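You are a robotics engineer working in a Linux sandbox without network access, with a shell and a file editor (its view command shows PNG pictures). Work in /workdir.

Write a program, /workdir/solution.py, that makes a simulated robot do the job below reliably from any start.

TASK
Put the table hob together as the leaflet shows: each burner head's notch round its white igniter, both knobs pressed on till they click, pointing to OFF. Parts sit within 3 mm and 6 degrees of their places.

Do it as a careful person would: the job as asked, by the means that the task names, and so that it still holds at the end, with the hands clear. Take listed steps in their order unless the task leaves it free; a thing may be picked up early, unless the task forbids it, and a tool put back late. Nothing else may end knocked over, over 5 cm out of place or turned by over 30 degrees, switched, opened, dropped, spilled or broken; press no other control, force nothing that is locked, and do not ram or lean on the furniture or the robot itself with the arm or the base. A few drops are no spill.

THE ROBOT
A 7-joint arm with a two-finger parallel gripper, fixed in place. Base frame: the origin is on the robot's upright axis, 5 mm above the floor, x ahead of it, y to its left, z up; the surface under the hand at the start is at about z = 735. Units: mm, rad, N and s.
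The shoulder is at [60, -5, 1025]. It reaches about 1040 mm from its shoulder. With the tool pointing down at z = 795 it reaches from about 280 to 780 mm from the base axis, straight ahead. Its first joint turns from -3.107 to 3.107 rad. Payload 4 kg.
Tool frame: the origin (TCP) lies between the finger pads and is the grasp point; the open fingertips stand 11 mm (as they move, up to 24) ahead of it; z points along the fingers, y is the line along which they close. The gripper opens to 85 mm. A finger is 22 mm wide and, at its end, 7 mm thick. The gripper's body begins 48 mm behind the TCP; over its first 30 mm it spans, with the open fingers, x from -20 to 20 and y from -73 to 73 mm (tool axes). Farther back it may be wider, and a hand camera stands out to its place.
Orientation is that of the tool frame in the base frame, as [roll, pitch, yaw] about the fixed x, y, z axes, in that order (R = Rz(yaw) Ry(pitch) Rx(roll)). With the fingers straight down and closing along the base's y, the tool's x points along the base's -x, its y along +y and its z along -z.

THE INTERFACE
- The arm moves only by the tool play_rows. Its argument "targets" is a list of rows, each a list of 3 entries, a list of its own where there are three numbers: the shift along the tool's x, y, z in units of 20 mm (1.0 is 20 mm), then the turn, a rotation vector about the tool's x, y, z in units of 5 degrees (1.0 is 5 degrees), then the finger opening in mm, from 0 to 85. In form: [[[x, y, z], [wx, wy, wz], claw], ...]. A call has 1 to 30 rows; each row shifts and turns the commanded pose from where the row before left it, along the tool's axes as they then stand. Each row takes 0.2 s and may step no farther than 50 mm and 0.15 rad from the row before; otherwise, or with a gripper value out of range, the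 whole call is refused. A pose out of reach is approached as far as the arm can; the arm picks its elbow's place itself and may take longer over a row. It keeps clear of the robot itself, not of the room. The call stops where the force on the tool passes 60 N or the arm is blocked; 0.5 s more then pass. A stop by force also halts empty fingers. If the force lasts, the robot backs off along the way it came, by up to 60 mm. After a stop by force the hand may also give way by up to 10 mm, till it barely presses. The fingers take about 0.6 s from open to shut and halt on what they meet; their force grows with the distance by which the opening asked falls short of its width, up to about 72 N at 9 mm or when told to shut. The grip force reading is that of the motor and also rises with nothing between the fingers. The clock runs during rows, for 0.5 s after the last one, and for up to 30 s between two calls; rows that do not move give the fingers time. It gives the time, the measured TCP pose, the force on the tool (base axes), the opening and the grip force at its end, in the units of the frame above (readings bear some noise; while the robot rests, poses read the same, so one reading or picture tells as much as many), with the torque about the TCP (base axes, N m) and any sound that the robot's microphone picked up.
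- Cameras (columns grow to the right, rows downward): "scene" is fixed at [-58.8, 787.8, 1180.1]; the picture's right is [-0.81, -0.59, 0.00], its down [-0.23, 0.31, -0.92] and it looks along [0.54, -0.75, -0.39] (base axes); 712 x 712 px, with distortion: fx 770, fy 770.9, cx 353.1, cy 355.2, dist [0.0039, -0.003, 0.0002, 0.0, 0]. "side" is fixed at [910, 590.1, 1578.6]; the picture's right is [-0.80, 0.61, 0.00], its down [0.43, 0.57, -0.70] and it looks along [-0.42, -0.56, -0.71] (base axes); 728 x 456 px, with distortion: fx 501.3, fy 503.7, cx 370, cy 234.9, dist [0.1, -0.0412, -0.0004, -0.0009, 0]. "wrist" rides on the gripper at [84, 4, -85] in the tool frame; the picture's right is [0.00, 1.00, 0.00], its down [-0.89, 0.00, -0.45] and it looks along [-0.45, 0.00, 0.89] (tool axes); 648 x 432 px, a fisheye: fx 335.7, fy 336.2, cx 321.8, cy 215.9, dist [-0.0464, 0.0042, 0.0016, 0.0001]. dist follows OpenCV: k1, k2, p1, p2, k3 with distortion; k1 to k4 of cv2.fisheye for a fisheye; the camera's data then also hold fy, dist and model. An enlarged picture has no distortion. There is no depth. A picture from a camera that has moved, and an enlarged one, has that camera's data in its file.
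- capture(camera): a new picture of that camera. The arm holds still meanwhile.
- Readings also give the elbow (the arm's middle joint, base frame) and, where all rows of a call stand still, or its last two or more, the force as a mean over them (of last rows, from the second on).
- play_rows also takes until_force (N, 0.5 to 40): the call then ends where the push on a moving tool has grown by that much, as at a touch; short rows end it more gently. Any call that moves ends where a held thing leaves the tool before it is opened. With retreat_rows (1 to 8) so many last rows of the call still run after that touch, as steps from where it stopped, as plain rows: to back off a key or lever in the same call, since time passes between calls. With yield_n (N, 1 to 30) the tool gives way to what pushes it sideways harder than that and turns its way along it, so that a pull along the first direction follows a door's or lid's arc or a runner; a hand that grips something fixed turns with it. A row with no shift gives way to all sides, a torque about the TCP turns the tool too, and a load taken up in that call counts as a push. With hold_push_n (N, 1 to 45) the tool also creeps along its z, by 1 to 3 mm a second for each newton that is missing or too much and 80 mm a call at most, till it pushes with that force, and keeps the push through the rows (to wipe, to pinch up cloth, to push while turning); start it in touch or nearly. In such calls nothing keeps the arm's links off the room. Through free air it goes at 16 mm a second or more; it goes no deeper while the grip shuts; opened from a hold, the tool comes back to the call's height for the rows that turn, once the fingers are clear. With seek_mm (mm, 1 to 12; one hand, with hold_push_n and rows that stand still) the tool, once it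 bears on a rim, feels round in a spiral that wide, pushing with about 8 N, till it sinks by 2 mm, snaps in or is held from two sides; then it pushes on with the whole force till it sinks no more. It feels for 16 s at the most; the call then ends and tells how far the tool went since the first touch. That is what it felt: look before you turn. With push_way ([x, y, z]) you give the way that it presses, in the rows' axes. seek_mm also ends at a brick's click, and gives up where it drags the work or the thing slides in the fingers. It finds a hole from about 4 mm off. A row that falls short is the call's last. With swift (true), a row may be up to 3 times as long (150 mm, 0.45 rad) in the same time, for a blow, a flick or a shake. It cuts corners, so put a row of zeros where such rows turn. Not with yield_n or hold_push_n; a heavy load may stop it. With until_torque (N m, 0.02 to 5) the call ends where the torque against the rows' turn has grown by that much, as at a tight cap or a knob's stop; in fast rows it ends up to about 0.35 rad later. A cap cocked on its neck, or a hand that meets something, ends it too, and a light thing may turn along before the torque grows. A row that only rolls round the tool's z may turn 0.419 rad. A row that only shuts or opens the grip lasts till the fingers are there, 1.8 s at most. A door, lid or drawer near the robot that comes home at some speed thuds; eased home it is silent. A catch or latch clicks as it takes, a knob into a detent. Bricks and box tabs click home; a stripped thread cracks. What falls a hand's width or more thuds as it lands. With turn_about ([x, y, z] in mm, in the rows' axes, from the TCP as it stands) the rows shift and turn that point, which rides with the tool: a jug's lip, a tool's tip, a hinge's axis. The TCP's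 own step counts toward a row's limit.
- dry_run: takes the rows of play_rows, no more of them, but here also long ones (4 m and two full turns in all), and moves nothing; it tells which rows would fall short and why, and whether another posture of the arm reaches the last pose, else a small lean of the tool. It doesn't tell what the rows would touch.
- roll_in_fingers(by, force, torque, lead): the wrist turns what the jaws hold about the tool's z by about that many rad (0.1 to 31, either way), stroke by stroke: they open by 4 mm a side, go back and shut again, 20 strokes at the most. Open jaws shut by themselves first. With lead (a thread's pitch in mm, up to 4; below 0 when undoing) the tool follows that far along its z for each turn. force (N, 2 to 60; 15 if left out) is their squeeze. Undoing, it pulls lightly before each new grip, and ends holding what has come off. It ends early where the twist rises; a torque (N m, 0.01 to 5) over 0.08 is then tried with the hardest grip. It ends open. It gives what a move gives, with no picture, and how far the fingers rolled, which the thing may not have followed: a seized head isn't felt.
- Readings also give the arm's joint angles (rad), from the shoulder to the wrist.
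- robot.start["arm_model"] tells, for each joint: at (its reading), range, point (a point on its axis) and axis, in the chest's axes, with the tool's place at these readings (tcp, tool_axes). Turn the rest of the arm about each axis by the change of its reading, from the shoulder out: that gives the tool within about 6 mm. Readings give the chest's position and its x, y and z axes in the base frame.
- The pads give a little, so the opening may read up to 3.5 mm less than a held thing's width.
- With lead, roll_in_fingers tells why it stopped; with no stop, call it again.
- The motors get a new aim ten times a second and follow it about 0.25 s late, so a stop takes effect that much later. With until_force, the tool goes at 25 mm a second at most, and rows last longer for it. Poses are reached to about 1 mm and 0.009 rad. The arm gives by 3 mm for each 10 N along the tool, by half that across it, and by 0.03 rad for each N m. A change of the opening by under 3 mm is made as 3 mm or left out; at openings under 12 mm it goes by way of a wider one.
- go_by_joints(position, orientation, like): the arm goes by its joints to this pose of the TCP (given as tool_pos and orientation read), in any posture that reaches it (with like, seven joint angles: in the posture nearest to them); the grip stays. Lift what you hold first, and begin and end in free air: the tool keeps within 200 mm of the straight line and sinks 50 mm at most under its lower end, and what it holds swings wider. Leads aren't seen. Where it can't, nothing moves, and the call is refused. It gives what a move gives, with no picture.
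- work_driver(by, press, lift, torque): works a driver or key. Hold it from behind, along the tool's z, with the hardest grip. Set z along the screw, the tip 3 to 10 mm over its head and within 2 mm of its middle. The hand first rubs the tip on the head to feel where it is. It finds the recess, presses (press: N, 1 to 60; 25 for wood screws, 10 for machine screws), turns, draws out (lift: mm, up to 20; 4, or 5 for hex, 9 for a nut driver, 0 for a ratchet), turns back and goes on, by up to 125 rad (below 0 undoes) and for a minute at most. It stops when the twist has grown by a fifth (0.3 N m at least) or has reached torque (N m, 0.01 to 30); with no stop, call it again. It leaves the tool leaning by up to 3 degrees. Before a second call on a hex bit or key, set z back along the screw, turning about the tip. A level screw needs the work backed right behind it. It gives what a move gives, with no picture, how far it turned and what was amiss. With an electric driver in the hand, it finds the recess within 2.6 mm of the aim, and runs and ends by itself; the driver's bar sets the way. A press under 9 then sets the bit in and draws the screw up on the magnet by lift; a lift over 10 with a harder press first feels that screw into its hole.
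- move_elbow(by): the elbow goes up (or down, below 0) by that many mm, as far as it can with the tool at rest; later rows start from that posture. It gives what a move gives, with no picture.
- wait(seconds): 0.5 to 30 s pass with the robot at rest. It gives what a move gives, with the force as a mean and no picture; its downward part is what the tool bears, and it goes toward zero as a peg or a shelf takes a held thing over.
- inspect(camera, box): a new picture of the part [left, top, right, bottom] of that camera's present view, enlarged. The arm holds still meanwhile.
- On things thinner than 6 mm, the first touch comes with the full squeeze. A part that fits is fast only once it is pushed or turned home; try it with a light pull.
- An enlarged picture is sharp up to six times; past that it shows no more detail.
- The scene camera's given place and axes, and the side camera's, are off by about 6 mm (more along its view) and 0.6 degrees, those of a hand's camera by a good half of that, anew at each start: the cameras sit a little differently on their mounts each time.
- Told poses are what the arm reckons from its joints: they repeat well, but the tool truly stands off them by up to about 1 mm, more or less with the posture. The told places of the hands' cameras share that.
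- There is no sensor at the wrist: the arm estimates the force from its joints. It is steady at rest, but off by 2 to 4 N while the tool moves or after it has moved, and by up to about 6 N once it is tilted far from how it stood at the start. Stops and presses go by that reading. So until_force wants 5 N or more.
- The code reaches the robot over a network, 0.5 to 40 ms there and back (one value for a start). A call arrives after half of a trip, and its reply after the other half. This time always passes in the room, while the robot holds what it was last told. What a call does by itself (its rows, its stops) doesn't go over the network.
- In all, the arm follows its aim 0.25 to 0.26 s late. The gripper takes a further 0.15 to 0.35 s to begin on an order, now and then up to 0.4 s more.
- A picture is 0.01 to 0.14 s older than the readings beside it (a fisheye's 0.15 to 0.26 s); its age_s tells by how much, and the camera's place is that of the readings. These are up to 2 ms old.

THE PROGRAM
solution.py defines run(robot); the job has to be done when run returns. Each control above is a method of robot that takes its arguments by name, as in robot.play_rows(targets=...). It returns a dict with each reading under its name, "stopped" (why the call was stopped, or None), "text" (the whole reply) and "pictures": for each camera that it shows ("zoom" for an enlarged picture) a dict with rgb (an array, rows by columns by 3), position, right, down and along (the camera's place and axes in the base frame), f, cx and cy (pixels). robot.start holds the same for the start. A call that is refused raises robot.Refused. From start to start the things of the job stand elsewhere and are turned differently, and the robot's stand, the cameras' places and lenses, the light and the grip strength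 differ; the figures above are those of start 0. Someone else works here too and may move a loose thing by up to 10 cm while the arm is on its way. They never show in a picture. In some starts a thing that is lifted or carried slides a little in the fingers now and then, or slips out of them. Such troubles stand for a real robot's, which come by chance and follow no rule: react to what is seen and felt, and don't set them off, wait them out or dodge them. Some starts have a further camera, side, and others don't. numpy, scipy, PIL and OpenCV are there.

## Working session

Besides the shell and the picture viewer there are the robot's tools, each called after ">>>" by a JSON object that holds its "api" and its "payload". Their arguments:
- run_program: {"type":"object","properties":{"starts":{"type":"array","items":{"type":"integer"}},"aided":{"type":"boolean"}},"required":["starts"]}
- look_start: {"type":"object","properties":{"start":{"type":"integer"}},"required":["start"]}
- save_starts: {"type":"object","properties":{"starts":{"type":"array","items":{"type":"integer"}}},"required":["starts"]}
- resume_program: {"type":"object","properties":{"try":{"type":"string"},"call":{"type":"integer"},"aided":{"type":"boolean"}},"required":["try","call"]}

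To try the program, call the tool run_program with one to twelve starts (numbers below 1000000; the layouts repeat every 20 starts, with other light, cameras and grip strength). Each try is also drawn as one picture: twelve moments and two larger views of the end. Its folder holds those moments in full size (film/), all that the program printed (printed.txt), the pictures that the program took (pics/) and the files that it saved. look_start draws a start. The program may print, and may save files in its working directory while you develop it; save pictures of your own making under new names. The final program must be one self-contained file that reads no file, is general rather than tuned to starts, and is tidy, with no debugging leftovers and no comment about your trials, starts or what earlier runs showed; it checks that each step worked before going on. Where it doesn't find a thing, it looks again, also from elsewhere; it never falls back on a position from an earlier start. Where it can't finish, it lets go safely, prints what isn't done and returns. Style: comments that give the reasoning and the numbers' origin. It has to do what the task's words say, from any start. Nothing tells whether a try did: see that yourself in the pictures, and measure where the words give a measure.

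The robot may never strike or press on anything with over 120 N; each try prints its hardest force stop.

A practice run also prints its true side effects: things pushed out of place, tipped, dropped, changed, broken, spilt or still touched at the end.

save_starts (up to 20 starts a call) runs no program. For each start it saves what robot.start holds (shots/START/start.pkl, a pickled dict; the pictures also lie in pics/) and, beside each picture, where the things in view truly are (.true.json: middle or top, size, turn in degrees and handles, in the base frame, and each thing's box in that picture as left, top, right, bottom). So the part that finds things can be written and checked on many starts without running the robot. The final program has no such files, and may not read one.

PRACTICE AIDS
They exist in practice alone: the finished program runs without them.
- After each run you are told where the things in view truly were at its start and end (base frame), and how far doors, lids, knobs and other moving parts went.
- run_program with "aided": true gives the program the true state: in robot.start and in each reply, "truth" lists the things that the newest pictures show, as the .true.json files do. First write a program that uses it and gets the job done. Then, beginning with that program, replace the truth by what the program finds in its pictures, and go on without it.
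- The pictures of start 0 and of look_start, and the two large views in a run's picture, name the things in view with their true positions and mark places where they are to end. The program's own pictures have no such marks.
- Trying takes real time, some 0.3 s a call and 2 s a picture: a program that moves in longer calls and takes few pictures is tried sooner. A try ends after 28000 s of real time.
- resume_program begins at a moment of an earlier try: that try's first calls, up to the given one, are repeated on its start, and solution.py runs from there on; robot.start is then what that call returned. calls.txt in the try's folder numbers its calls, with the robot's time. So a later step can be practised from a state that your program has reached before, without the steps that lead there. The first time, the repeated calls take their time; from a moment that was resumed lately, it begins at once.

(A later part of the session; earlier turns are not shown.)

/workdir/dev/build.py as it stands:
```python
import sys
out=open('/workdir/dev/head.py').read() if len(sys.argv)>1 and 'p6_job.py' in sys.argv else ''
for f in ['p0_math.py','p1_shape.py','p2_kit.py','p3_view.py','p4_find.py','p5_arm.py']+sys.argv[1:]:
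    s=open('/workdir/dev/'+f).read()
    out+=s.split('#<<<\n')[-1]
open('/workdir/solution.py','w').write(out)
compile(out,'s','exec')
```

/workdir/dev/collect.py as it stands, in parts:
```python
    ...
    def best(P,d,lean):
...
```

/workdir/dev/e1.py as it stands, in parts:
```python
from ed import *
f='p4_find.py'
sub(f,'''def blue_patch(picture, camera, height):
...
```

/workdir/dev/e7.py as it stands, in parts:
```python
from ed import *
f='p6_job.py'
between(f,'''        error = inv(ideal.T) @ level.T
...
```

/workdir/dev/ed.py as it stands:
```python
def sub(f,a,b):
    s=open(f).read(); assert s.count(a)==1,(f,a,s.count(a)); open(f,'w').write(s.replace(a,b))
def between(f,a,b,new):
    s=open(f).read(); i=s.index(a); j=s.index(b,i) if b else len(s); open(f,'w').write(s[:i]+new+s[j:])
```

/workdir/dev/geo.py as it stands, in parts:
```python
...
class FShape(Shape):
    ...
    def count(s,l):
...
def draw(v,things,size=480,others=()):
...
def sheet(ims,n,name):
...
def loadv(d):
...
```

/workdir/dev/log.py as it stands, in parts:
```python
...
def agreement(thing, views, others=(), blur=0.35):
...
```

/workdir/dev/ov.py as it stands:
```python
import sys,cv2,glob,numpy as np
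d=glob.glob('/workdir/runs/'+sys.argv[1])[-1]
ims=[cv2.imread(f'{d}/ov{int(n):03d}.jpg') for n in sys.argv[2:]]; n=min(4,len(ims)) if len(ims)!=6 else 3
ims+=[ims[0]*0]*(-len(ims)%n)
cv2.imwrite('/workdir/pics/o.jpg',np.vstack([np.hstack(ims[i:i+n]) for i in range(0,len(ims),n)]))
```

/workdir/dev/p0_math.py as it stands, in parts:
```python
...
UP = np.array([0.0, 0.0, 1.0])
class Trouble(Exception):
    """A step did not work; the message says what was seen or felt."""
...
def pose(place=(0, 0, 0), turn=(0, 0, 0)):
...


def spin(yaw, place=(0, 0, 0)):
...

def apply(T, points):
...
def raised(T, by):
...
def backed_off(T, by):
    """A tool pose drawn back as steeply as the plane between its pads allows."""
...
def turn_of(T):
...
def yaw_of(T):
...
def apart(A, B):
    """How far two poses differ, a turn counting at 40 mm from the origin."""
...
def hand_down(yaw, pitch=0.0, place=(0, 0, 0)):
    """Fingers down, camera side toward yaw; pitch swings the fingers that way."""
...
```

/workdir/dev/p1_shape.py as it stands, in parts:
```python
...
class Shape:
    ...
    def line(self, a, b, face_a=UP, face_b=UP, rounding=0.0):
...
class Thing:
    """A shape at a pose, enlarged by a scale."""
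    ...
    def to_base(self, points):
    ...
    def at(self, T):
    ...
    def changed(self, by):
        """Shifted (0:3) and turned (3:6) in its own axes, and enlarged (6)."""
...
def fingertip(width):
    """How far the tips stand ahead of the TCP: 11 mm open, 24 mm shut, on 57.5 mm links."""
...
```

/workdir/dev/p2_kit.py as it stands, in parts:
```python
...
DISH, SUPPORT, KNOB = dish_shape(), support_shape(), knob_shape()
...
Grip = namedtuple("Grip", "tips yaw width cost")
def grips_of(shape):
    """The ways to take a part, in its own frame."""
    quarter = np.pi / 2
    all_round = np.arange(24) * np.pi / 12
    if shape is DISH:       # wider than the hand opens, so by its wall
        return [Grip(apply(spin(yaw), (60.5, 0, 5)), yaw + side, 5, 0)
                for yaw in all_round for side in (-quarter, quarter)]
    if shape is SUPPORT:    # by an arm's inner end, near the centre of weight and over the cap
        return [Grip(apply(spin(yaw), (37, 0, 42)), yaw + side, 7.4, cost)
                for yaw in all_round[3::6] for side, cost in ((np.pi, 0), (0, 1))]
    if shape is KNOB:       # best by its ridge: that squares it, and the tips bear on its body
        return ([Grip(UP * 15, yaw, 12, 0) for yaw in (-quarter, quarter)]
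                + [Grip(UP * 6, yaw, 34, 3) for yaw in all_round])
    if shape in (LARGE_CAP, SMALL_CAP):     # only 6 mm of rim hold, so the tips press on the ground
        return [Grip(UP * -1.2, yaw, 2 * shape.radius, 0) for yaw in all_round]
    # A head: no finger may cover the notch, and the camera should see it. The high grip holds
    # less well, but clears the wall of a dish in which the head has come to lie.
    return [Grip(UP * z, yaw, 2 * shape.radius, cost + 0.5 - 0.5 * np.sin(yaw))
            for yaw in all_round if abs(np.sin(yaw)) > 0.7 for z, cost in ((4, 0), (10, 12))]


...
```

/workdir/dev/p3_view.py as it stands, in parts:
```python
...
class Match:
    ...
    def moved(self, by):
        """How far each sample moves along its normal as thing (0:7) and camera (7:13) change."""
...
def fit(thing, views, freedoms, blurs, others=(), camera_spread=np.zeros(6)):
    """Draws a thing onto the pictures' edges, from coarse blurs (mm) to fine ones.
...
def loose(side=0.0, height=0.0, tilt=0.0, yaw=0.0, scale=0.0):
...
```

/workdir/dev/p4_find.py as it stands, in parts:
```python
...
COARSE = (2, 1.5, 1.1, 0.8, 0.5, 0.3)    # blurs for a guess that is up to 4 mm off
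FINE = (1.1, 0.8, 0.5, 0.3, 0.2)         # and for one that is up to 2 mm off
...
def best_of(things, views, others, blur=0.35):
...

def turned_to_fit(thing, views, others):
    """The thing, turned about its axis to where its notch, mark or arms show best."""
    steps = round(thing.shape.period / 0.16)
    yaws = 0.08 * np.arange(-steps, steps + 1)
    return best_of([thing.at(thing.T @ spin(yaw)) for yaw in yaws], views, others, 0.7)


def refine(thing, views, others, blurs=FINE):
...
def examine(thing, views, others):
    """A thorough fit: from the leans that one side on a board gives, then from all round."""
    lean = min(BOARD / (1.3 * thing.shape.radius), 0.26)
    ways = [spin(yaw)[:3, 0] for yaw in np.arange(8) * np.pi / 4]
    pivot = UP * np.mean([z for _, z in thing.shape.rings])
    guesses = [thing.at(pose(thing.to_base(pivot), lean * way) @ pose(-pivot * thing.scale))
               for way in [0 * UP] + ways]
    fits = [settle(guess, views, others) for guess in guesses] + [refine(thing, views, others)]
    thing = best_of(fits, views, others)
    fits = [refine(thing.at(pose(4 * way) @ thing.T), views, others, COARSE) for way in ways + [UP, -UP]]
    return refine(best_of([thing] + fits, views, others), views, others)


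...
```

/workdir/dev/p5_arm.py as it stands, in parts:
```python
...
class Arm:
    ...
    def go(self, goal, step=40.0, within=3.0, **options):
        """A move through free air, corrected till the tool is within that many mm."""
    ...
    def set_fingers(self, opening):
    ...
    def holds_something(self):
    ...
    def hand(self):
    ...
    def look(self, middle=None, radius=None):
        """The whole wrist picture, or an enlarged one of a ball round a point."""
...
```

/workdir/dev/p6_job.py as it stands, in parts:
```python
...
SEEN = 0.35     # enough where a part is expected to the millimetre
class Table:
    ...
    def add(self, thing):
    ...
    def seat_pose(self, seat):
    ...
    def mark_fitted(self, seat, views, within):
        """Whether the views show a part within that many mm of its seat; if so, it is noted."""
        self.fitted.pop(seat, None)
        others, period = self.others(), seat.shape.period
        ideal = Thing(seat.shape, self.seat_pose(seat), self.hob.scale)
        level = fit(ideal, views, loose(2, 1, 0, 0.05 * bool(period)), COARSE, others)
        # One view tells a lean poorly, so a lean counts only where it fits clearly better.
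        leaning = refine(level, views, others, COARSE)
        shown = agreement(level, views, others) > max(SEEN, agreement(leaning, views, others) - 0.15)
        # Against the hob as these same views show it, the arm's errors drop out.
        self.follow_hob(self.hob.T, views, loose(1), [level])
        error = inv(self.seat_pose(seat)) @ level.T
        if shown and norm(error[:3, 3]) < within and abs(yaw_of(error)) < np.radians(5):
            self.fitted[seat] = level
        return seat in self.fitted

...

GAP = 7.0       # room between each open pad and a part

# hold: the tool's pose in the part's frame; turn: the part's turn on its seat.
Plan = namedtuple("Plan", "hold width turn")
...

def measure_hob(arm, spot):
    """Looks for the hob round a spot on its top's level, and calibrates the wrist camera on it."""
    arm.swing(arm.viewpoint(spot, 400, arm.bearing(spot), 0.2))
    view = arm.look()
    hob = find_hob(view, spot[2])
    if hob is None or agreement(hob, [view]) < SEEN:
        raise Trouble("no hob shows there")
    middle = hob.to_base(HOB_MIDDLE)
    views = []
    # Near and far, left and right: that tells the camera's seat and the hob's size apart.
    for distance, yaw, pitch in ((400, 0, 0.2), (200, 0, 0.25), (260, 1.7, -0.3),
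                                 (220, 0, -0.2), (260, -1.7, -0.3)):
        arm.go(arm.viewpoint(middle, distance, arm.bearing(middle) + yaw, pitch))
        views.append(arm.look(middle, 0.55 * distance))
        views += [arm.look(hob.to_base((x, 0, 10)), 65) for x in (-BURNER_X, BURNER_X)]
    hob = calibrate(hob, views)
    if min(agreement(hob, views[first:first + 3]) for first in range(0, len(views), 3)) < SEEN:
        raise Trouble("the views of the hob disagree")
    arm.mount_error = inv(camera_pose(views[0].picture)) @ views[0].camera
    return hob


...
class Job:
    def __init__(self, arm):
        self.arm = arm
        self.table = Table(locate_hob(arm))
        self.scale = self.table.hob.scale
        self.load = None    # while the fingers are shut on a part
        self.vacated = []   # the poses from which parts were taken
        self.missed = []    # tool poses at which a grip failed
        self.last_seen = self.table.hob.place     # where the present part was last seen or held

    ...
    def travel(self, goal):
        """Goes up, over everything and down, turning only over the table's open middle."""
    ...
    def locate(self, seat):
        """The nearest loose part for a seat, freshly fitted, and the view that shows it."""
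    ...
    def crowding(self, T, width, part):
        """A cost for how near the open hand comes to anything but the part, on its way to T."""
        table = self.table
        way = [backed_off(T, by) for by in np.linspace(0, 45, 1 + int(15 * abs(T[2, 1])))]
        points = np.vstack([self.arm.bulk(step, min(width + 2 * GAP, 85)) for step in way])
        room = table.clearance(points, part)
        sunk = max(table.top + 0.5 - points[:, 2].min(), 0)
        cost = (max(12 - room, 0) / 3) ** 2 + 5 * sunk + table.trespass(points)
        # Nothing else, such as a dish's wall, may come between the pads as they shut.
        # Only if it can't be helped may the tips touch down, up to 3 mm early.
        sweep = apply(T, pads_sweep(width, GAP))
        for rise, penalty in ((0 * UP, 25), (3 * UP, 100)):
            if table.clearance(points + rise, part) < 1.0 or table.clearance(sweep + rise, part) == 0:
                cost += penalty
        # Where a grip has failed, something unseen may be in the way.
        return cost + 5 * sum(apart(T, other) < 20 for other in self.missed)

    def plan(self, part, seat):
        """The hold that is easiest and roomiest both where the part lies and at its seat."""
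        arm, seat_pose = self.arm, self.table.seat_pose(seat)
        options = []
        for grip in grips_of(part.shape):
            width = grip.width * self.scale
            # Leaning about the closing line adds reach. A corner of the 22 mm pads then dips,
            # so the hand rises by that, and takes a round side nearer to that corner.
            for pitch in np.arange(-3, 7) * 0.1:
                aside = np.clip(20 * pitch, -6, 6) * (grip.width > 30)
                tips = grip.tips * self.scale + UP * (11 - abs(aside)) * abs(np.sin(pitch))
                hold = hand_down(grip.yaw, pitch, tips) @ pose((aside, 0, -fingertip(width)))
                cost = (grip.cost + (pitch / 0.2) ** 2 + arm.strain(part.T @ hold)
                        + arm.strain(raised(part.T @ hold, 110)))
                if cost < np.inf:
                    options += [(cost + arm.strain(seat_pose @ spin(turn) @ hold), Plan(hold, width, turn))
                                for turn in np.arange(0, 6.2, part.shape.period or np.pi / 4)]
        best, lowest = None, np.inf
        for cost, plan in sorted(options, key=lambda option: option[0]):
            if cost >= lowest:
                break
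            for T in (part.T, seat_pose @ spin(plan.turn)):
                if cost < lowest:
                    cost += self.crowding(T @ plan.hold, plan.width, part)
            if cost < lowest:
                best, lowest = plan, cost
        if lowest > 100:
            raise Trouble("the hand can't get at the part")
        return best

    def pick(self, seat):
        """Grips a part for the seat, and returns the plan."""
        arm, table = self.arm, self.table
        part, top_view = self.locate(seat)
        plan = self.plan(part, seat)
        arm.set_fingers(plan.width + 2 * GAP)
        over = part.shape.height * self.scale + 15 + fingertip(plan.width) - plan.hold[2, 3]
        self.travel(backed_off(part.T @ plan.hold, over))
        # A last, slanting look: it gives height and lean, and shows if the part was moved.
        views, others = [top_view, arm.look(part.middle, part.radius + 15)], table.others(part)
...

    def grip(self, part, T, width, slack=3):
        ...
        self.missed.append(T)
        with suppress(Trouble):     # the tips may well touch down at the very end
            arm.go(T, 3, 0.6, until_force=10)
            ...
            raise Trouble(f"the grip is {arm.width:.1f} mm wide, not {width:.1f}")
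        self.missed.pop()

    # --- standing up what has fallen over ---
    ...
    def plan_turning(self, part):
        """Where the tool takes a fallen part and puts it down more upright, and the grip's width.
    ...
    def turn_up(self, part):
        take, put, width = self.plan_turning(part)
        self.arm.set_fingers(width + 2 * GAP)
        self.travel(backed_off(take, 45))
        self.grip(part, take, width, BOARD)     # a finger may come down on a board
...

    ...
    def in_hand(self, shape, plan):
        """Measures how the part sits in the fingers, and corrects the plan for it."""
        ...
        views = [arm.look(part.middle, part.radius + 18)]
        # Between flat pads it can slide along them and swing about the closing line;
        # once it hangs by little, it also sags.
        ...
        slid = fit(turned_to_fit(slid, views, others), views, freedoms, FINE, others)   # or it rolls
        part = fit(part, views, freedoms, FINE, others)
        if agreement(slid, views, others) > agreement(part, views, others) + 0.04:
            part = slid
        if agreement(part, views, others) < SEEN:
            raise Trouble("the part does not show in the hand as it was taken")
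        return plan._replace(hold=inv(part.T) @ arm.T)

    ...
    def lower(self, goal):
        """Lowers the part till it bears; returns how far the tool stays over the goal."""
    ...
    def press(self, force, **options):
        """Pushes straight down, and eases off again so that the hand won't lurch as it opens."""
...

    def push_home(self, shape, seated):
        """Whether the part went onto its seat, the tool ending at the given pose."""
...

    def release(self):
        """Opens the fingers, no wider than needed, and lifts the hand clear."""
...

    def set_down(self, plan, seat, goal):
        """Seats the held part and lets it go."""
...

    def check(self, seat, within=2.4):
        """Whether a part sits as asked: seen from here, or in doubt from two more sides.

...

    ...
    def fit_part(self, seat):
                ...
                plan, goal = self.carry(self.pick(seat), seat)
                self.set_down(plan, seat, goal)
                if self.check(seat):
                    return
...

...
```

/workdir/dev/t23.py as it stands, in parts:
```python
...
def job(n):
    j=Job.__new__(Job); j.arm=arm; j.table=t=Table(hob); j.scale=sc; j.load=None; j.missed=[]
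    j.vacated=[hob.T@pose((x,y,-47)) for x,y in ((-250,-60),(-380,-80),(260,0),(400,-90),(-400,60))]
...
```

View /workdir/pics/o.jpg

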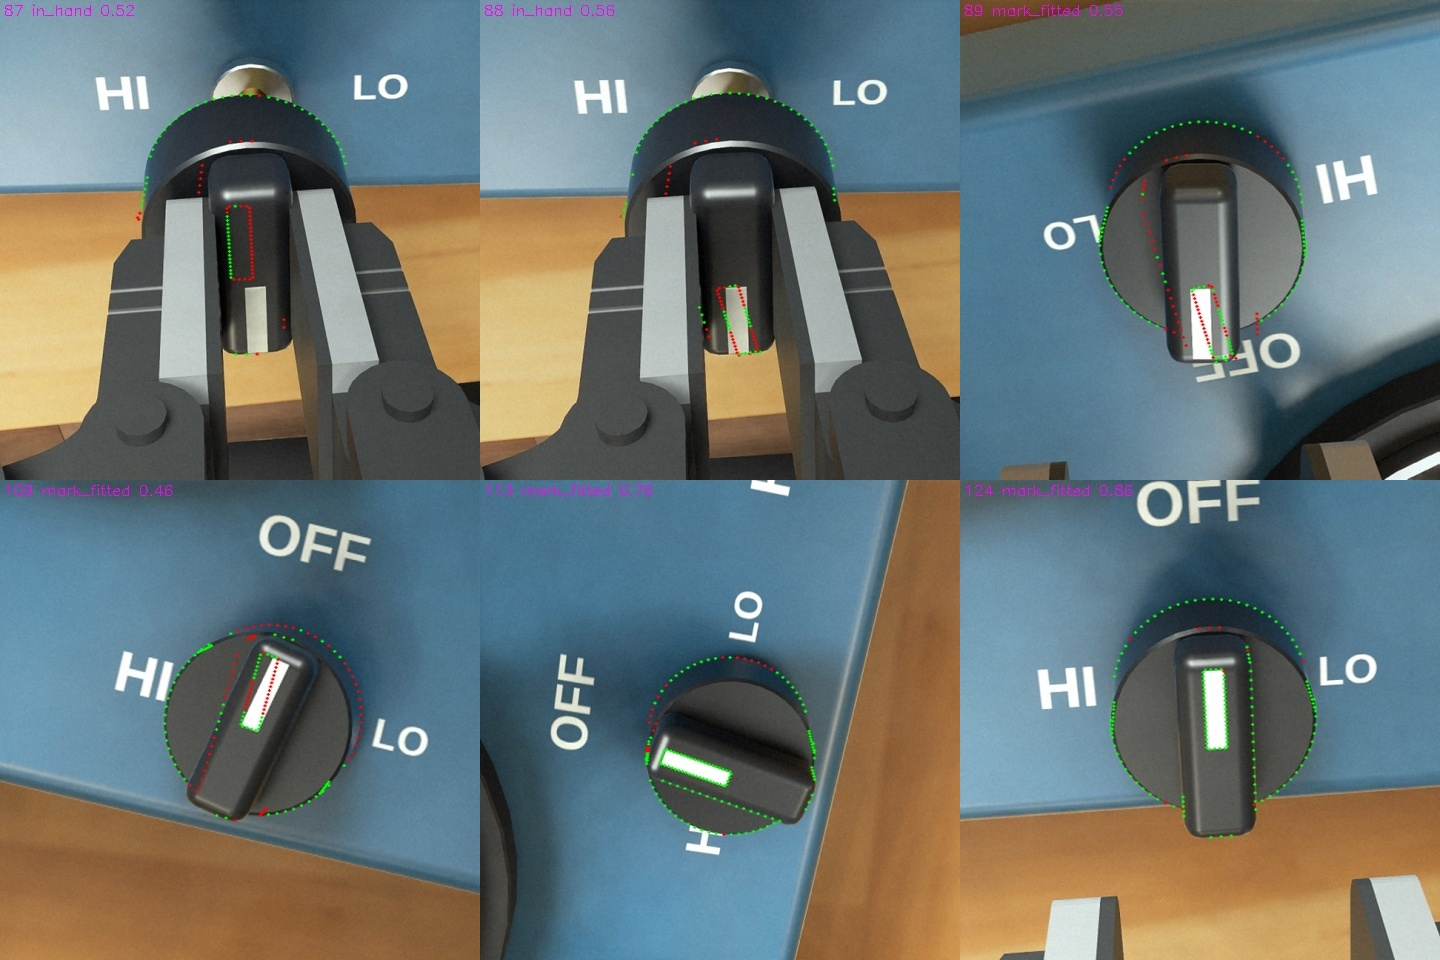

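```bash
cd /workdir/dev; export OMP_NUM_THREADS=1 OPENBLAS_NUM_THREADS=1; cat > t28.py <<'E'
import re,glob,sys,numpy as np
np.set_printoptions(suppress=True,precision=1,linewidth=200,floatmode='fixed',sign=' ')
vec=lambda l,k=0:np.array(re.findall(r'\[([-\d., ]+)\]',l)[k].replace(',',' ').split(),float)
n=0
for d in sorted(glob.glob(f'/workdir/runs/01[0-8]_*')):
    try: Ls=open(d+'/log.txt').readlines()
    except: continue
    for l in Ls:
        if l[:2]=='==': nm=l[3:].split(' call')[0]
        if 'see[in_hand' in l: ih=l
        if 'slid' in l:
            sl=vec(l); n+=1
            if abs(sl[5])>2.5 and 'dish' not in nm or ('knob' in nm and np.abs(sl[3:]).max()>3): print(d[14:],nm,sl,ih.split()[1:4],re.findall(r' y-?\d+',ih))
        if 'add ' in l: y0=re.search(r'\] y(-?\d+)',l)
        if 'see[pick' in l and y0:
            y=float(re.search(r'\] y(-?\d+)',l)[1])
            if abs((y-float(y0[1])+180)%360-180)>8: print('PICK',d[14:],nm,y0[1],y)
            y0=None
print(n)
E
python3 t28.py; cat > t29.py <<'E'
from geo import *
from p6_job import *
g=loadv('018_start58'); a,b=g(101),g(102); sc=.953
p=Thing(KNOB,spin(np.radians(129),np.array([283.9,283.1,768.9])-UP*12.45*sc),sc); p=fit(p,[a],loose(.5,0,0,.01),FINE)
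q=p.at(b.hand.T@inv(a.hand.T)@p.T); r=fit(q,[b],loose(1,1,.03,.02),FINE)
print(agreement(p,[a]),agreement(q,[b]),agreement(r,[b]),(inv(q.T)@r.T)[:3,3],np.degrees(turn_of(inv(q.T)@r.T)))
sheet([draw(a,[p]),draw(b,[q]),draw(b,[r])],3,'o.jpg')
E
python3 t29.py
```

```text
010_start2 large burner head [-0.5 -0.6 -1.3 -0.1  0.4  2.7] ['ov23', 'v44', 'a=0.77'] [' y-50', ' y-50']
011_start15 small burner head [-0.0  0.3  0.2  0.2  0.1  5.9] ['ov32', 'v51', 'a=0.74'] [' y-42', ' y-41']
011_start4 large burner head [-0.3 -0.4  0.0  0.1  0.0 -3.9] ['ov36', 'v56', 'a=0.75'] [' y-50', ' y-51']
0.846814250764392 0.3883401971704054 0.5382366631222658 [-0.5  -0.04 -0.35] [ 0.23  4.88 -0.78]Traceback (most recent call last):
  File "/workdir/dev/t28.py", line 12, in <module>
    sl=vec(l); n+=1
  File "/workdir/dev/t28.py", line 3, in <lambda>
    vec=lambda l,k=0:np.array(re.findall(r'\[([-\d., ]+)\]',l)[k].replace(',',' ').split(),float)
                              ~~~~~~~~~~~~~~~~~~~~~~~~~~~~~~~~^^^
IndexError: list index out of range
```

View /workdir/pics/o.jpg

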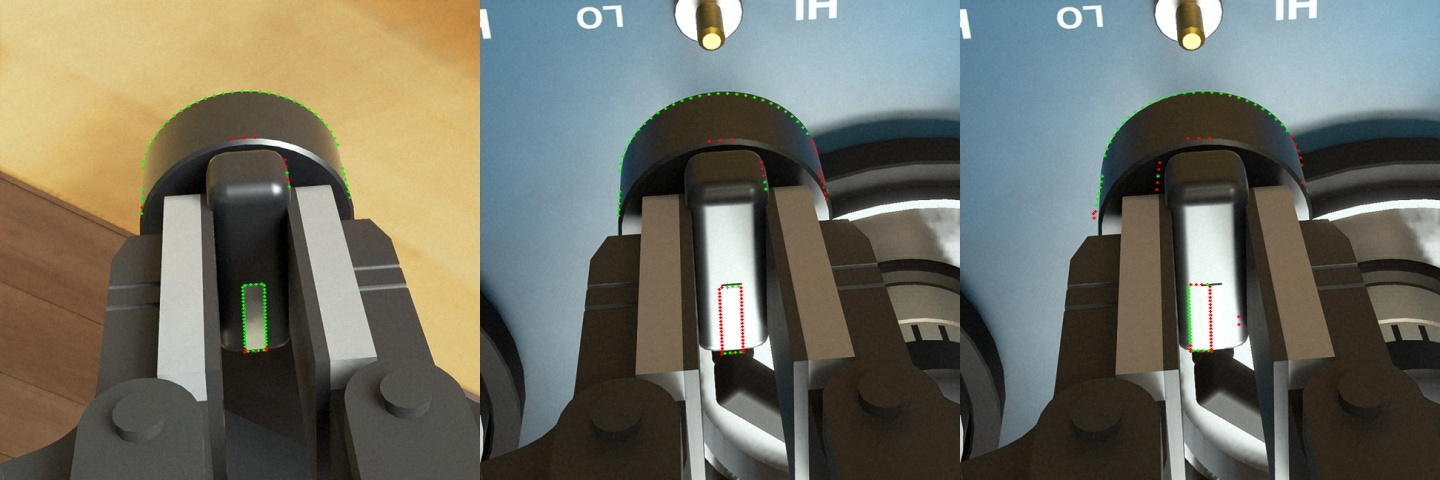

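```bash
cd /workdir/dev; export OMP_NUM_THREADS=1 OPENBLAS_NUM_THREADS=1; sed -i "s/if 'slid' in l:/if 'slid(' in l:/" t28.py; python3 t28.py; cat > e8.py <<'E'
from ed import *
f='p4_find.py'
sub(f,'''def turned_to_fit(thing, views, others):
    """The thing, turned about its axis to where its notch, mark or arms show best."""
    steps = round(thing.shape.period / 0.16)
''','''def turned_to_fit(thing, views, others, most=np.pi):
    """The thing, turned about its axis to where its notch, mark or arms show best."""
    steps = round(min(thing.shape.period / 2, most) / 0.08)
''')
sub(f,'''    guesses = [thing.at(pose(thing.to_base(pivot), lean * way) @ pose(-pivot * thing.scale))
               for way in [0 * UP] + ways]
''','''    upright = spin(yaw_of(thing.T), -pivot * thing.scale)
    guesses = [thing.at(pose(thing.to_base(pivot), lean * way) @ upright) for way in [0 * UP] + ways]
''')
f='p6_job.py'
between(f,'''        ideal = Thing(seat.shape, self.seat_pose(seat), self.hob.scale)
''','        # Against the hob','''        guesses = [Thing(seat.shape, self.seat_pose(seat) @ spin(yaw), self.hob.scale)
                   for yaw in ((0, -0.12, 0.12, -0.24, 0.24) if period else (0,))]
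        fits = [fit(guess, views, loose(2, 1, 0, 0.05 * bool(period)), COARSE, others) for guess in guesses]
        level = best_of(fits, views, others)
        # One view tells a lean poorly, and glare may hide a mark, so a pose that leans
        # or is turned further counts only where it fits clearly better.
        rival = refine(turned_to_fit(level, views, others), views, others, COARSE)
        shown = agreement(level, views, others) > max(SEEN, agreement(rival, views, others) - 0.15)
''')
sub(f,'''        self.missed = []    # tool poses at which a grip failed
''','''        self.tried = []     # the tool poses of all grips begun so far
''')
sub(f,'''        # Where a grip has failed, something unseen may be in the way.
        return cost + 5 * sum(apart(T, other) < 20 for other in self.missed)
''','''        # A grip that was tried in vain may fail again: through glare, or something in the way.
        return cost + 2.5 * sum(apart(T, other) < 20 for other in self.tried) ** 2
''')
between(f,'    def pick(self','''        with suppress(Trouble):     # the tips may''','''    def approach(self, part, plan, views):
        """Brings the open hand over a part, and corrects the part's pose by a slanting look.

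        With the earlier views that gives height and lean, and shows if the part was moved.
        """
        arm, others = self.arm, self.table.others(part)
        self.tried.append(part.T @ plan.hold)
        arm.set_fingers(plan.width + 2 * GAP)
        self.travel(hovering(part, plan, 15))
        views.append(arm.look(part.middle, part.radius + 15))
        seen = examine(part, views, others)
        # The postures' errors differ by a millimetre or two; the present one's count.
        fits = [fit(seen, [view], loose(0.7), FINE, others) for view in views]
        if min(agreement(thing, [view], others) for thing, view in zip(fits, views)) < SEEN:
            raise Trouble("the part is no longer where it was")
        part.T = fits[-1].T

    def pick(self, seat):
        """Grips a part for the seat, and returns the plan."""
        part, view = self.locate(seat)
        views = [view]
        for _ in range(3):
            plan, planned_for = self.plan(part, seat), part.T
            self.approach(part, plan, views)
            if abs(yaw_of(inv(planned_for) @ part.T)) < 0.3:
                self.arm.go(hovering(part, plan, 7), 10, 0.6, until_force=15)
                self.table.loose.remove(part)
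                self.grip(part, part.T @ plan.hold, plan.width)
                self.vacated.append(part.T)
                return plan
        raise Trouble("the views disagree on how the part is turned")

    def grip(self, part, T, width, slack=3):
        """Slides the open fingers on to a pose, and shuts them on a part that is this wide."""
        arm = self.arm
''')
sub(f,'''        self.missed.pop()
''','')
sub(f,'''        take, put, width = self.plan_turning(part)
''','''        take, put, width = self.plan_turning(part)
        self.tried.append(take)
''')
sub(f,'''def measure_hob(''','''def hovering(part, plan, room):
    """The tool's pose on its way to a hold, with that much room between fingertips and part."""
    over = part.shape.height * part.scale + room + fingertip(plan.width) - plan.hold[2, 3]
    return backed_off(part.T @ plan.hold, over)


def measure_hob(''')
between(f,'''        # Between flat pads it can slide''','''        part = fit(part, views, freedoms, FINE, others)
''','''        # Between flat pads it can slide along them and swing about the closing line. Once it
        # hangs by little it also sags, and a round side can roll; a knob's ridge stays square.
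        rolls = plan.width > ROUND_SIDE
        play = 0.015 * (rolls or shape is not KNOB)
        x, y, z = plan.hold[:3, :3].T
        tips = apply(plan.hold, UP * (fingertip(plan.width) - 5))
        shifts = [(*shift, 0, 0, 0, 0) for shift in (2 * x, 0.5 * y, 2 * z)]
        turns = [(*np.cross(tips, turn), *turn, 0) for turn in (play * x, 0.05 * y, play * z)]
        freedoms = np.array(shifts + turns)
        guesses = [part.changed(slide * freedoms[2] + sag * freedoms[3])
                   for slide, sag in product((0, 1.5, 3), (-5, 0, 5))]
        fits = [fit(guess, views, 2 * freedoms, (3,) + COARSE, others) for guess in guesses]
        slid = turned_to_fit(best_of(fits, views, others), views, others, 0.4 * rolls)
        slid = fit(slid, views, freedoms, FINE, others)
''')
sub(f,'''        if agreement(part, views, others) < SEEN:
            raise Trouble("the part does not show in the hand''','''        # The fingers feel that it is there, so less will do: glare can hide half of its edges.
        if agreement(part, views, others) < 0.8 * SEEN:
            raise Trouble("the part does not show in the hand''')
sub(f,'(grip.width > 30)','(grip.width > ROUND_SIDE)')
sub(f,'''GAP = 7.0       # room between each open pad and a part
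''','''GAP = 7.0           # room between each open pad and a part
ROUND_SIDE = 20.0   # wider grips are on a round side, narrower ones on a wall, an arm or a ridge
''')
E
python3 e8.py; grep -n 'missed' p6_job.py; cat > t30.py <<'E'
import types,re,sys
from geo import *
from p6_job import *
vec=lambda l,k=0:np.array(re.findall(r'\[([-\d. ]+)\]',l)[k].split(),float)
# replay the knobs' in-hand looks
for d in sys.argv[1:]:
    g=loadv(d); Ls=open('/workdir/runs/'+d+'/log.txt').read().split('\n'); o=''
    for l in Ls:
        if 'plan w' in l:
            w,pitch=float(l.split()[1][1:]),round(np.radians(float(l.split()[3])),1)
        if 'see[mark' in l and 'large burner head' in l: A=vec(l)
        if 'see[mark' in l and 'small burner head' in l: sc=norm(vec(l)-A)/176
        if l[:2]=='==': plan=None
        if 'see[in_hand' in l and 'knob' in l:
            v=g(int(re.search(r' v(\d+) ',l)[1])); j=Job.__new__(Job); j.scale=sc
            j.arm=types.SimpleNamespace(T=v.hand.T,holds_something=lambda:True,look=lambda *a:v); j.table=types.SimpleNamespace(others=lambda:[])
            if plan is None:
                T=spin(np.radians(float(re.search(r'\] y(-?\d+)',l)[1])))
                plan=Plan(min([hand_down(y,pitch,UP*(15*sc+11*abs(np.sin(pitch))))@pose((0,0,-fingertip(12*sc))) for y in (-np.pi/2,np.pi/2)],key=lambda H:norm(turn_of(inv(T@H)@v.hand.T))),12*sc,0); o+='\n   '
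            r=j.in_hand(KNOB,plan); D=plan.hold@inv(r.hold); plan=r; p=Thing(KNOB,v.hand.T@inv(r.hold),sc)
            o+=f' | {D[:3,3].round(1)} {np.degrees(norm(turn_of(D))):.1f} a{agreement(p,[v]):.2f}/{l.split()[3][2:]}'
    print(d,o)
E
python3 t30.py 018_start58 018_start54 017_start44 & python3 t30.py 017_start46 018_start57 017_start45 > /tmp/o; wait; cat /tmp/o
```

```text
010_start2 large burner head [-0.5 -0.6 -1.3 -0.1  0.4  2.7] ['ov23', 'v44', 'a=0.77'] [' y-50', ' y-50']
011_start15 small burner head [-0.0  0.3  0.2  0.2  0.1  5.9] ['ov32', 'v51', 'a=0.74'] [' y-42', ' y-41']
011_start4 large burner head [-0.3 -0.4  0.0  0.1  0.0 -3.9] ['ov36', 'v56', 'a=0.75'] [' y-50', ' y-51']
015_start1 large burner head [ 0.7 -0.7 -0.4 -0.0 -0.1  3.3] ['ov22', 'v41', 'a=0.78'] [' y-41', ' y-41']
015_start38 small burner head [-0.3  0.3  0.5  0.3 -0.1  4.4] ['ov31', 'v57', 'a=0.80'] [' y-91', ' y-90']
015_start7 large burner head [-0.3  0.1  0.1  0.4  0.3  4.3] ['ov22', 'v42', 'a=0.78'] [' y-36', ' y-35']
PICK 016_start12 left drip dish 64 0.0
PICK 018_start50 left pan support -43 47.0
018_start54 right knob [ -0.3   0.3   9.8   1.2   1.0 -14.9] ['ov98', 'v115', 'a=0.82'] [' y-71']
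018_start55 large burner head [-0.3  0.1 -0.2  0.2  0.4  4.7] ['ov32', 'v55', 'a=0.74'] [' y-43']
018_start55 small burner head [ 0.0 -0.1 -0.0  0.3 -0.1  9.7] ['ov42', 'v64', 'a=0.84'] [' y-38']
018_start58 left knob [  -0.7   -0.5    0.1   -8.4   -1.1 -179.5] ['ov85', 'v102', 'a=0.57'] [' y86']
018_start58 left knob [   1.2    0.2    0.6    1.4   -0.8 -168.7] ['ov88', 'v106', 'a=0.56'] [' y97']
1535
018_start58 
    | [-0.1 -2.6  0.8] 3.7 a0.74/0.86 | [-0.2 -0.8 -0.9] 7.6 a0.50/0.57 | [ 0.1  0.5 -0.2] 0.2 a0.87/0.52 | [-0.4  0.1  0.1] 0.4 a0.72/0.56
    | [-0.1  2.8  0. ] 11.2 a0.92/0.92 | [ 0.4 -0.1  0.5] 0.2 a0.89/0.89 | [-0.5 -0.  -0.4] 0.2 a0.92/0.91
    | [ 0.1 -0.1  0.6] 0.5 a0.93/0.92 | [-0.2 -0.2 -0.6] 0.1 a0.91/0.91 | [-0.2  0.3  0.4] 0.1 a0.92/0.93
017_start46 
    | [-0.1  0.   0.3] 0.5 a0.92/0.92 | [-0.2  0.4 -0.1] 0.1 a0.90/0.90 | [ 0.1  0.1 -0.3] 0.0 a0.87/0.88
    | [-0.1  0.2 -0.3] 0.2 a0.87/0.88 | [-0.2 -0.4 -0.3] 0.4 a0.90/0.91 | [0.1 0.1 0. ] 0.0 a0.89/0.90
018_start57 
    | [ 0.4 -1.2 -1.1] 0.7 a0.90/0.92 | [-0.3  0.   0.4] 0.3 a0.88/0.90 | [-0. -0.  0.] 0.0 a0.88/0.90
    | [ 0.3 -0.8 -0.1] 1.0 a0.88/0.88 | [-0.2 -0.4  0. ] 0.0 a0.91/0.92 | [0.  0.1 0.4] 0.3 a0.88/0.91
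017_start45 
    | [-0.1  0.6  0.6] 0.6 a0.81/0.81 | [-0.   0.2 -0. ] 0.1 a0.86/0.87 | [ 0.1 -0.1 -0.5] 0.1 a0.84/0.84
    | [-0.2 -0.5  0.3] 0.2 a0.89/0.88 | [-0.1  0.2  0.1] 0.1 a0.86/0.88 | [-0.1 -0.  -0.2] 0.1 a0.87/0.87Traceback (most recent call last):
  File "/workdir/dev/t30.py", line 20, in <module>
    r=j.in_hand(KNOB,plan); D=plan.hold@inv(r.hold); plan=r; p=Thing(KNOB,v.hand.T@inv(r.hold),sc)
  File "/workdir/dev/p6_job.py", line 526, in in_hand
    raise Trouble("the part does not show in the hand as it was taken")
p0_math.Trouble: the part does not show in the hand as it was taken
```

```bash
cd /workdir/dev; export OMP_NUM_THREADS=1 OPENBLAS_NUM_THREADS=1; sed -i 's/hand_down(y,pitch,UP/hand_down(y,s*pitch,UP/; s/for y in (-np.pi\/2,np.pi\/2)\]/for y in (-np.pi\/2,np.pi\/2) for s in (-1,1)]/' t30.py; python3 t30.py 018_start58 | head -2; awk '/== right knob/,/seated True right knob/' ../runs/018_start54/log.txt | cut -c1-190 | sed "s/'push_way': \[[^]]*\]//" | grep -v 'TEXT \[\]\|hob moved\|see\[foll\|add '; python3 ov.py 018_start54 93 97 98
```

```text
018_start58 
    | [-0.1 -0.  -0.4] 0.1 a0.85/0.86 | [-0.1 -0.3 -0.1] 0.1 a0.49/0.57 | [ 0.1  0.5 -0.2] 0.0 a0.87/0.52 | [-0.4  0.1  0.1] 0.4 a0.72/0.56
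== right knob call 531 t=1129
  see[locate] ov90 v107 a=0.41 hob knob [243.1 563.  754.5] y-156 t4.4
  see[locate] ov91 v108 a=0.91 hob knob [243.4 563.  756.6] y114 t0.3
  plan w34 pitch 6 roll -1.7 2.2 strain 0.2 0.6 crowd 0.8 0.1
    #539 play_rows {} z=921.7 F=[1.6, 1.1, 0.8] w=48.0 g=0.0  
    #543 play_rows {'until_force': 15} z=807.8 F=[0.4, 0.9, 1.4] w=48.0 g=0.0  
  see[pick] ov92 v108 a=0.89 hob knob [243.3 562.9 756.8] y115 t0.7
  see[pick] ov93 v109 a=0.85 hob knob [243.3 562.9 756.8] y115 t0.7
    #546 play_rows {'until_force': 15} z=799.4 F=[0.4, 0.5, 1.2] w=48.0 g=0.1  
    #548 play_rows {'until_force': 10} z=773.9 F=[-0.1, 0.4, 0.9] w=48.0 g=0.0  
    #550 play_rows {'until_force': 10} z=774.3 F=[-0.1, 0.4, 1.0] w=48.0 g=0.0  
    #552 play_rows {'until_force': 10} z=774.1 F=[0.0, 0.2, 0.9] w=48.0 g=0.0  
    #554 play_rows {} z=774.5 F=[-0.1, 0.3, 1.2] w=34.8 g=30.3  
  see[in_hand] ov94 v110 a=0.85 hob knob [243.9 563.1 782.3] y114 t0.5
  slid(part frame) [ 0.2 -0.3  0.5 -0.3 -0.2 -0.1]
    #563 play_rows {'until_force': 15} z=886.4 F=[-0.1, 0.8, 1.3] w=34.8 g=30.5  
  see[in_hand] ov95 v111 a=0.80 hob knob [422.2 100.8 869.4] y-56 t0.2
  slid(part frame) [-0.2  0.2  0.1 -0.1 -0.3 -0.1]
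  goal shift [ 0.1 -0.1]
    #568 play_rows {'until_force': 15} z=849.2 F=[0.7, 0.5, 1.3] w=34.8 g=30.6  
  see[in_hand] ov97 v114 a=0.78 hob knob [421.1 101.1 832.7] y-56 t0.5
  slid(part frame) [-0.2 -0.2  0.2  0.1 -0.4 -0.1]
    #573 play_rows {'until_force': 9} z=839.2 F=[-0.5, 0.2, 1.8] w=34.8 g=30.6 stopped in row 5: the force on the tool changed by as much as was asked; the commanded pose now lies on the row
  lowered [ -0.8   0.3 -12.    0.1  -0.1   0.3]
    #575 play_rows {'hold_push_n': 10, , 'seek_mm': 3} z=829.9 F=[-0.1, 0.2, 1.3] w=34.8 g=30.5 stopped in row 13:
    #576 play_rows {'hold_push_n': 3, } z=829.8 F=[0.1, 0.1, 3.3] w=34.8 g=30.3  
    #578 play_rows {'hold_push_n': 44, } z=818.5 F=[-6.0, -3.4, 43.9] w=31.6 g=35.7  
    #579 play_rows {'hold_push_n': 3, } z=819.9 F=[1.1, 0.3, 4.2] w=31.6 g=35.0  
    #580 play_rows {'until_force': 15} z=849.0 F=[0.5, 0.7, 0.6] w=31.6 g=35.6  
  see[in_hand] ov98 v115 a=0.82 hob knob [421.6 101.6 841.6] y-71 t1.5
  slid(part frame) [ -0.3   0.3   9.8   1.2   1.  -14.9]
    #587 play_rows {'until_force': 9} z=819.7 F=[-0.3, 0.5, 3.0] w=31.6 g=35.1 stopped in row 9: the force on the tool changed by as much as was asked; the commanded pose now lies on the row
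  lowered [-0.4  0.4 -2.1  0.2  0.1  0.1]
    #589 play_rows {'hold_push_n': 44, } z=818.6 F=[-8.3, -4.6, 43.7] w=31.6 g=35.3  {'heard': 'snap'}
    #590 play_rows {'hold_push_n': 3, } z=819.5 F=[-0.7, 0.8, 3.6] w=31.6 g=34.9  {'heard': 'pop'}
    #591 play_rows {} z=819.5 F=[-0.8, 0.8, 0.6] w=46.0 g=0.1  
  see[mark_fitted] ov99 v116 a=0.76 hob knob [422.3 101.  811.9] y-57 t0.1
  see[mark_fitted] ov100 v116 a=0.78 hob knob [421.9 101.1 812.4] y-57 t0.8
  seated True right knob [ 0.4  0.6  1.4  0.   0.  -0.9]
```

View /workdir/pics/o.jpg

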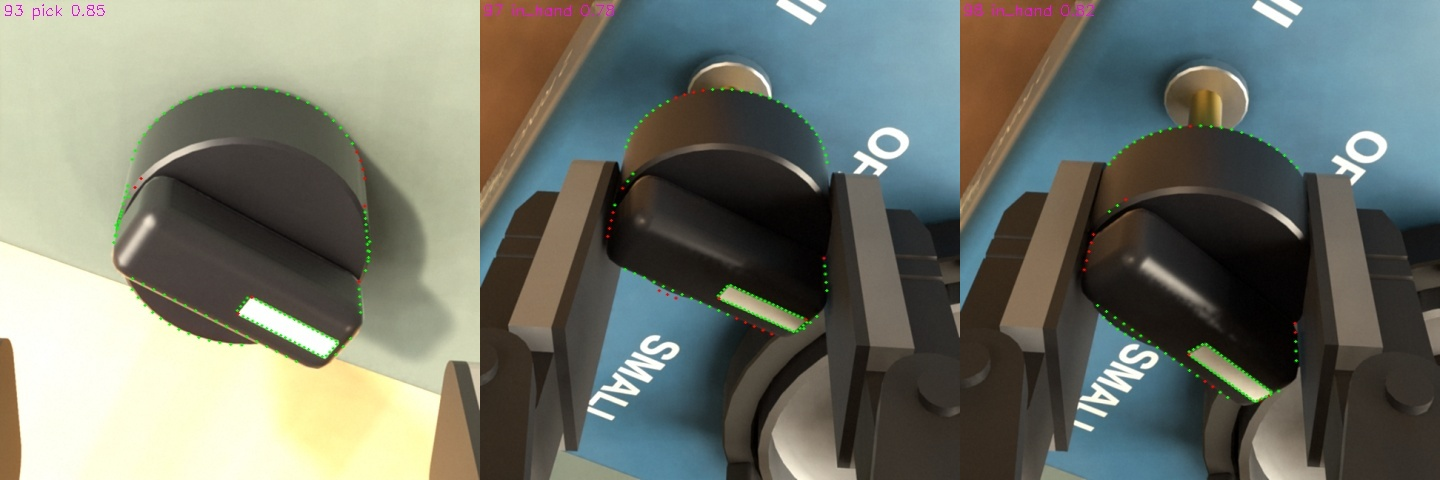

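```bash
cd /workdir/dev; export OMP_NUM_THREADS=1 OPENBLAS_NUM_THREADS=1; grep -oh "'heard': '[^']*'" ../runs/01*/log.txt | sort | uniq -c; grep -l "'pop" ../runs/0*/log.txt; for f in ../runs/01*/log.txt; do awk -v f=$f '/^==/{k=/knob/} k&&/plan w3/{print f,$0}' $f; done; cat > e9.py <<'E'
from ed import *
f='p6_job.py'
between(f,'    def push_home(','    def release(','''    def slip_on(self, shape, seated):
        """Whether the part went over its guide, the tool ending near the given pose."""
        arm = self.arm
        slack = 6 if shape is KNOB else 1.8     # a knob's spring bears from 3 mm over its seat
        if self.lower(seated) > slack and arm.holds_something():
            self.press(10, seek_mm=3)           # it bears on a rim: feel for the way in
        return arm.holds_something() and arm.T[2, 3] - seated[2, 3] < slack

    def latched(self):
        """Whether a catch has clicked, and not popped open again since."""
        heard = self.arm.heard
        return max(heard.rfind("snap"), heard.rfind("click")) > heard.rfind("pop")

''')
between(f,'    def set_down(','    def check(','''    def set_down(self, plan, seat, goal, clicks):
        """Seats the held part, if need be pressing it till it clicks, and lets it go."""
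        arm, entry = self.arm, seat.entry * self.scale
        arm.heard = ""
        for _ in range(3):
            arm.go(raised(goal, entry + 9) @ plan.hold, 8, until_force=15)
            plan = self.in_hand(seat.shape, plan)
            arm.go(raised(goal, entry + 3) @ plan.hold, 5, 0.4)
            home = self.slip_on(seat.shape, goal @ plan.hold)
            if home and clicks:
                self.press(44)      # push fits take up to 36 N, and the reading errs by 4
                home = self.latched()
            if home:
                self.release()
                if clicks and not self.latched():
                    raise Trouble("the catch let go again")
                return
        raise Trouble("the part would not go home")

''')
between(f,'''                self.set_down(plan, seat, goal)
''','''                if self.check(seat):''','''                if seat.shape is KNOB and plan.width > ROUND_SIDE:
                    # Pressed, it would slide through this grip; on its spindle its ridge is free.
                    self.set_down(plan, seat, goal, clicks=False)
                    self.table.add(Thing(KNOB, goal, self.scale))
                    continue
                self.set_down(plan, seat, goal, clicks=seat.shape is KNOB)
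''')
sub('p2_kit.py','Grip(UP * 6, yaw, 34, 3)','Grip(UP * 6, yaw, 34, 5)')
E
python3 e9.py; sed -i 's/j.missed=/j.tried=/' t23.py; python3 build.py p6_job.py log.py; grep -h 'hold_push_n.: 44' ../runs/01[578]*/log.txt | grep -vc snap; grep -h 'hold_push_n.: 44' ../runs/01[578]*/log.txt | wc -l
```

```text
      2 'heard': 'pop'
     87 'heard': 'snap'
     18 'heard': 'thud'
../runs/018_start54/log.txt
../runs/018_start58/log.txt
../runs/011_start14/log.txt   plan w34 pitch 6 roll -1.7 2.2 strain 0.2 0.6 crowd 0.8 0.1
../runs/011_start4/log.txt   plan w35 pitch 0 roll -1.3 1.1 strain 0.1 0.1 crowd 0.0 0.1
../runs/013_start13/log.txt   plan w34 pitch 23 roll -2.1 -2.7 strain 0.9 1.8 crowd 4.6 7.1
../runs/013_start13/log.txt   plan w34 pitch 34 roll -2.6 -2.7 strain 1.5 1.8 crowd 1.4 0.5
../runs/013_start13/log.txt   plan w34 pitch 34 roll -2.6 -2.7 strain 1.6 1.8 crowd 1.9 0.5
../runs/013_start13/log.txt   plan w34 pitch 29 roll -2.5 -2.6 strain 1.5 1.4 crowd 3.5 2.3
../runs/015_start19/log.txt   plan w34 pitch 29 roll -0.9 2.6 strain 0.2 1.2 crowd 1.6 0.2
../runs/015_start7/log.txt   plan w33 pitch 11 roll 2.1 -0.5 strain 0.2 0.0 crowd 0.0 0.3
../runs/017_start44/log.txt   plan w35 pitch 0 roll -1.3 1.1 strain 0.1 0.1 crowd 0.0 0.1
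../runs/017_start47/log.txt   plan w33 pitch 11 roll 2.1 -0.5 strain 0.2 0.0 crowd 0.0 0.3
../runs/018_start54/log.txt   plan w34 pitch 6 roll -1.7 2.2 strain 0.2 0.6 crowd 0.8 0.1
4
53
```

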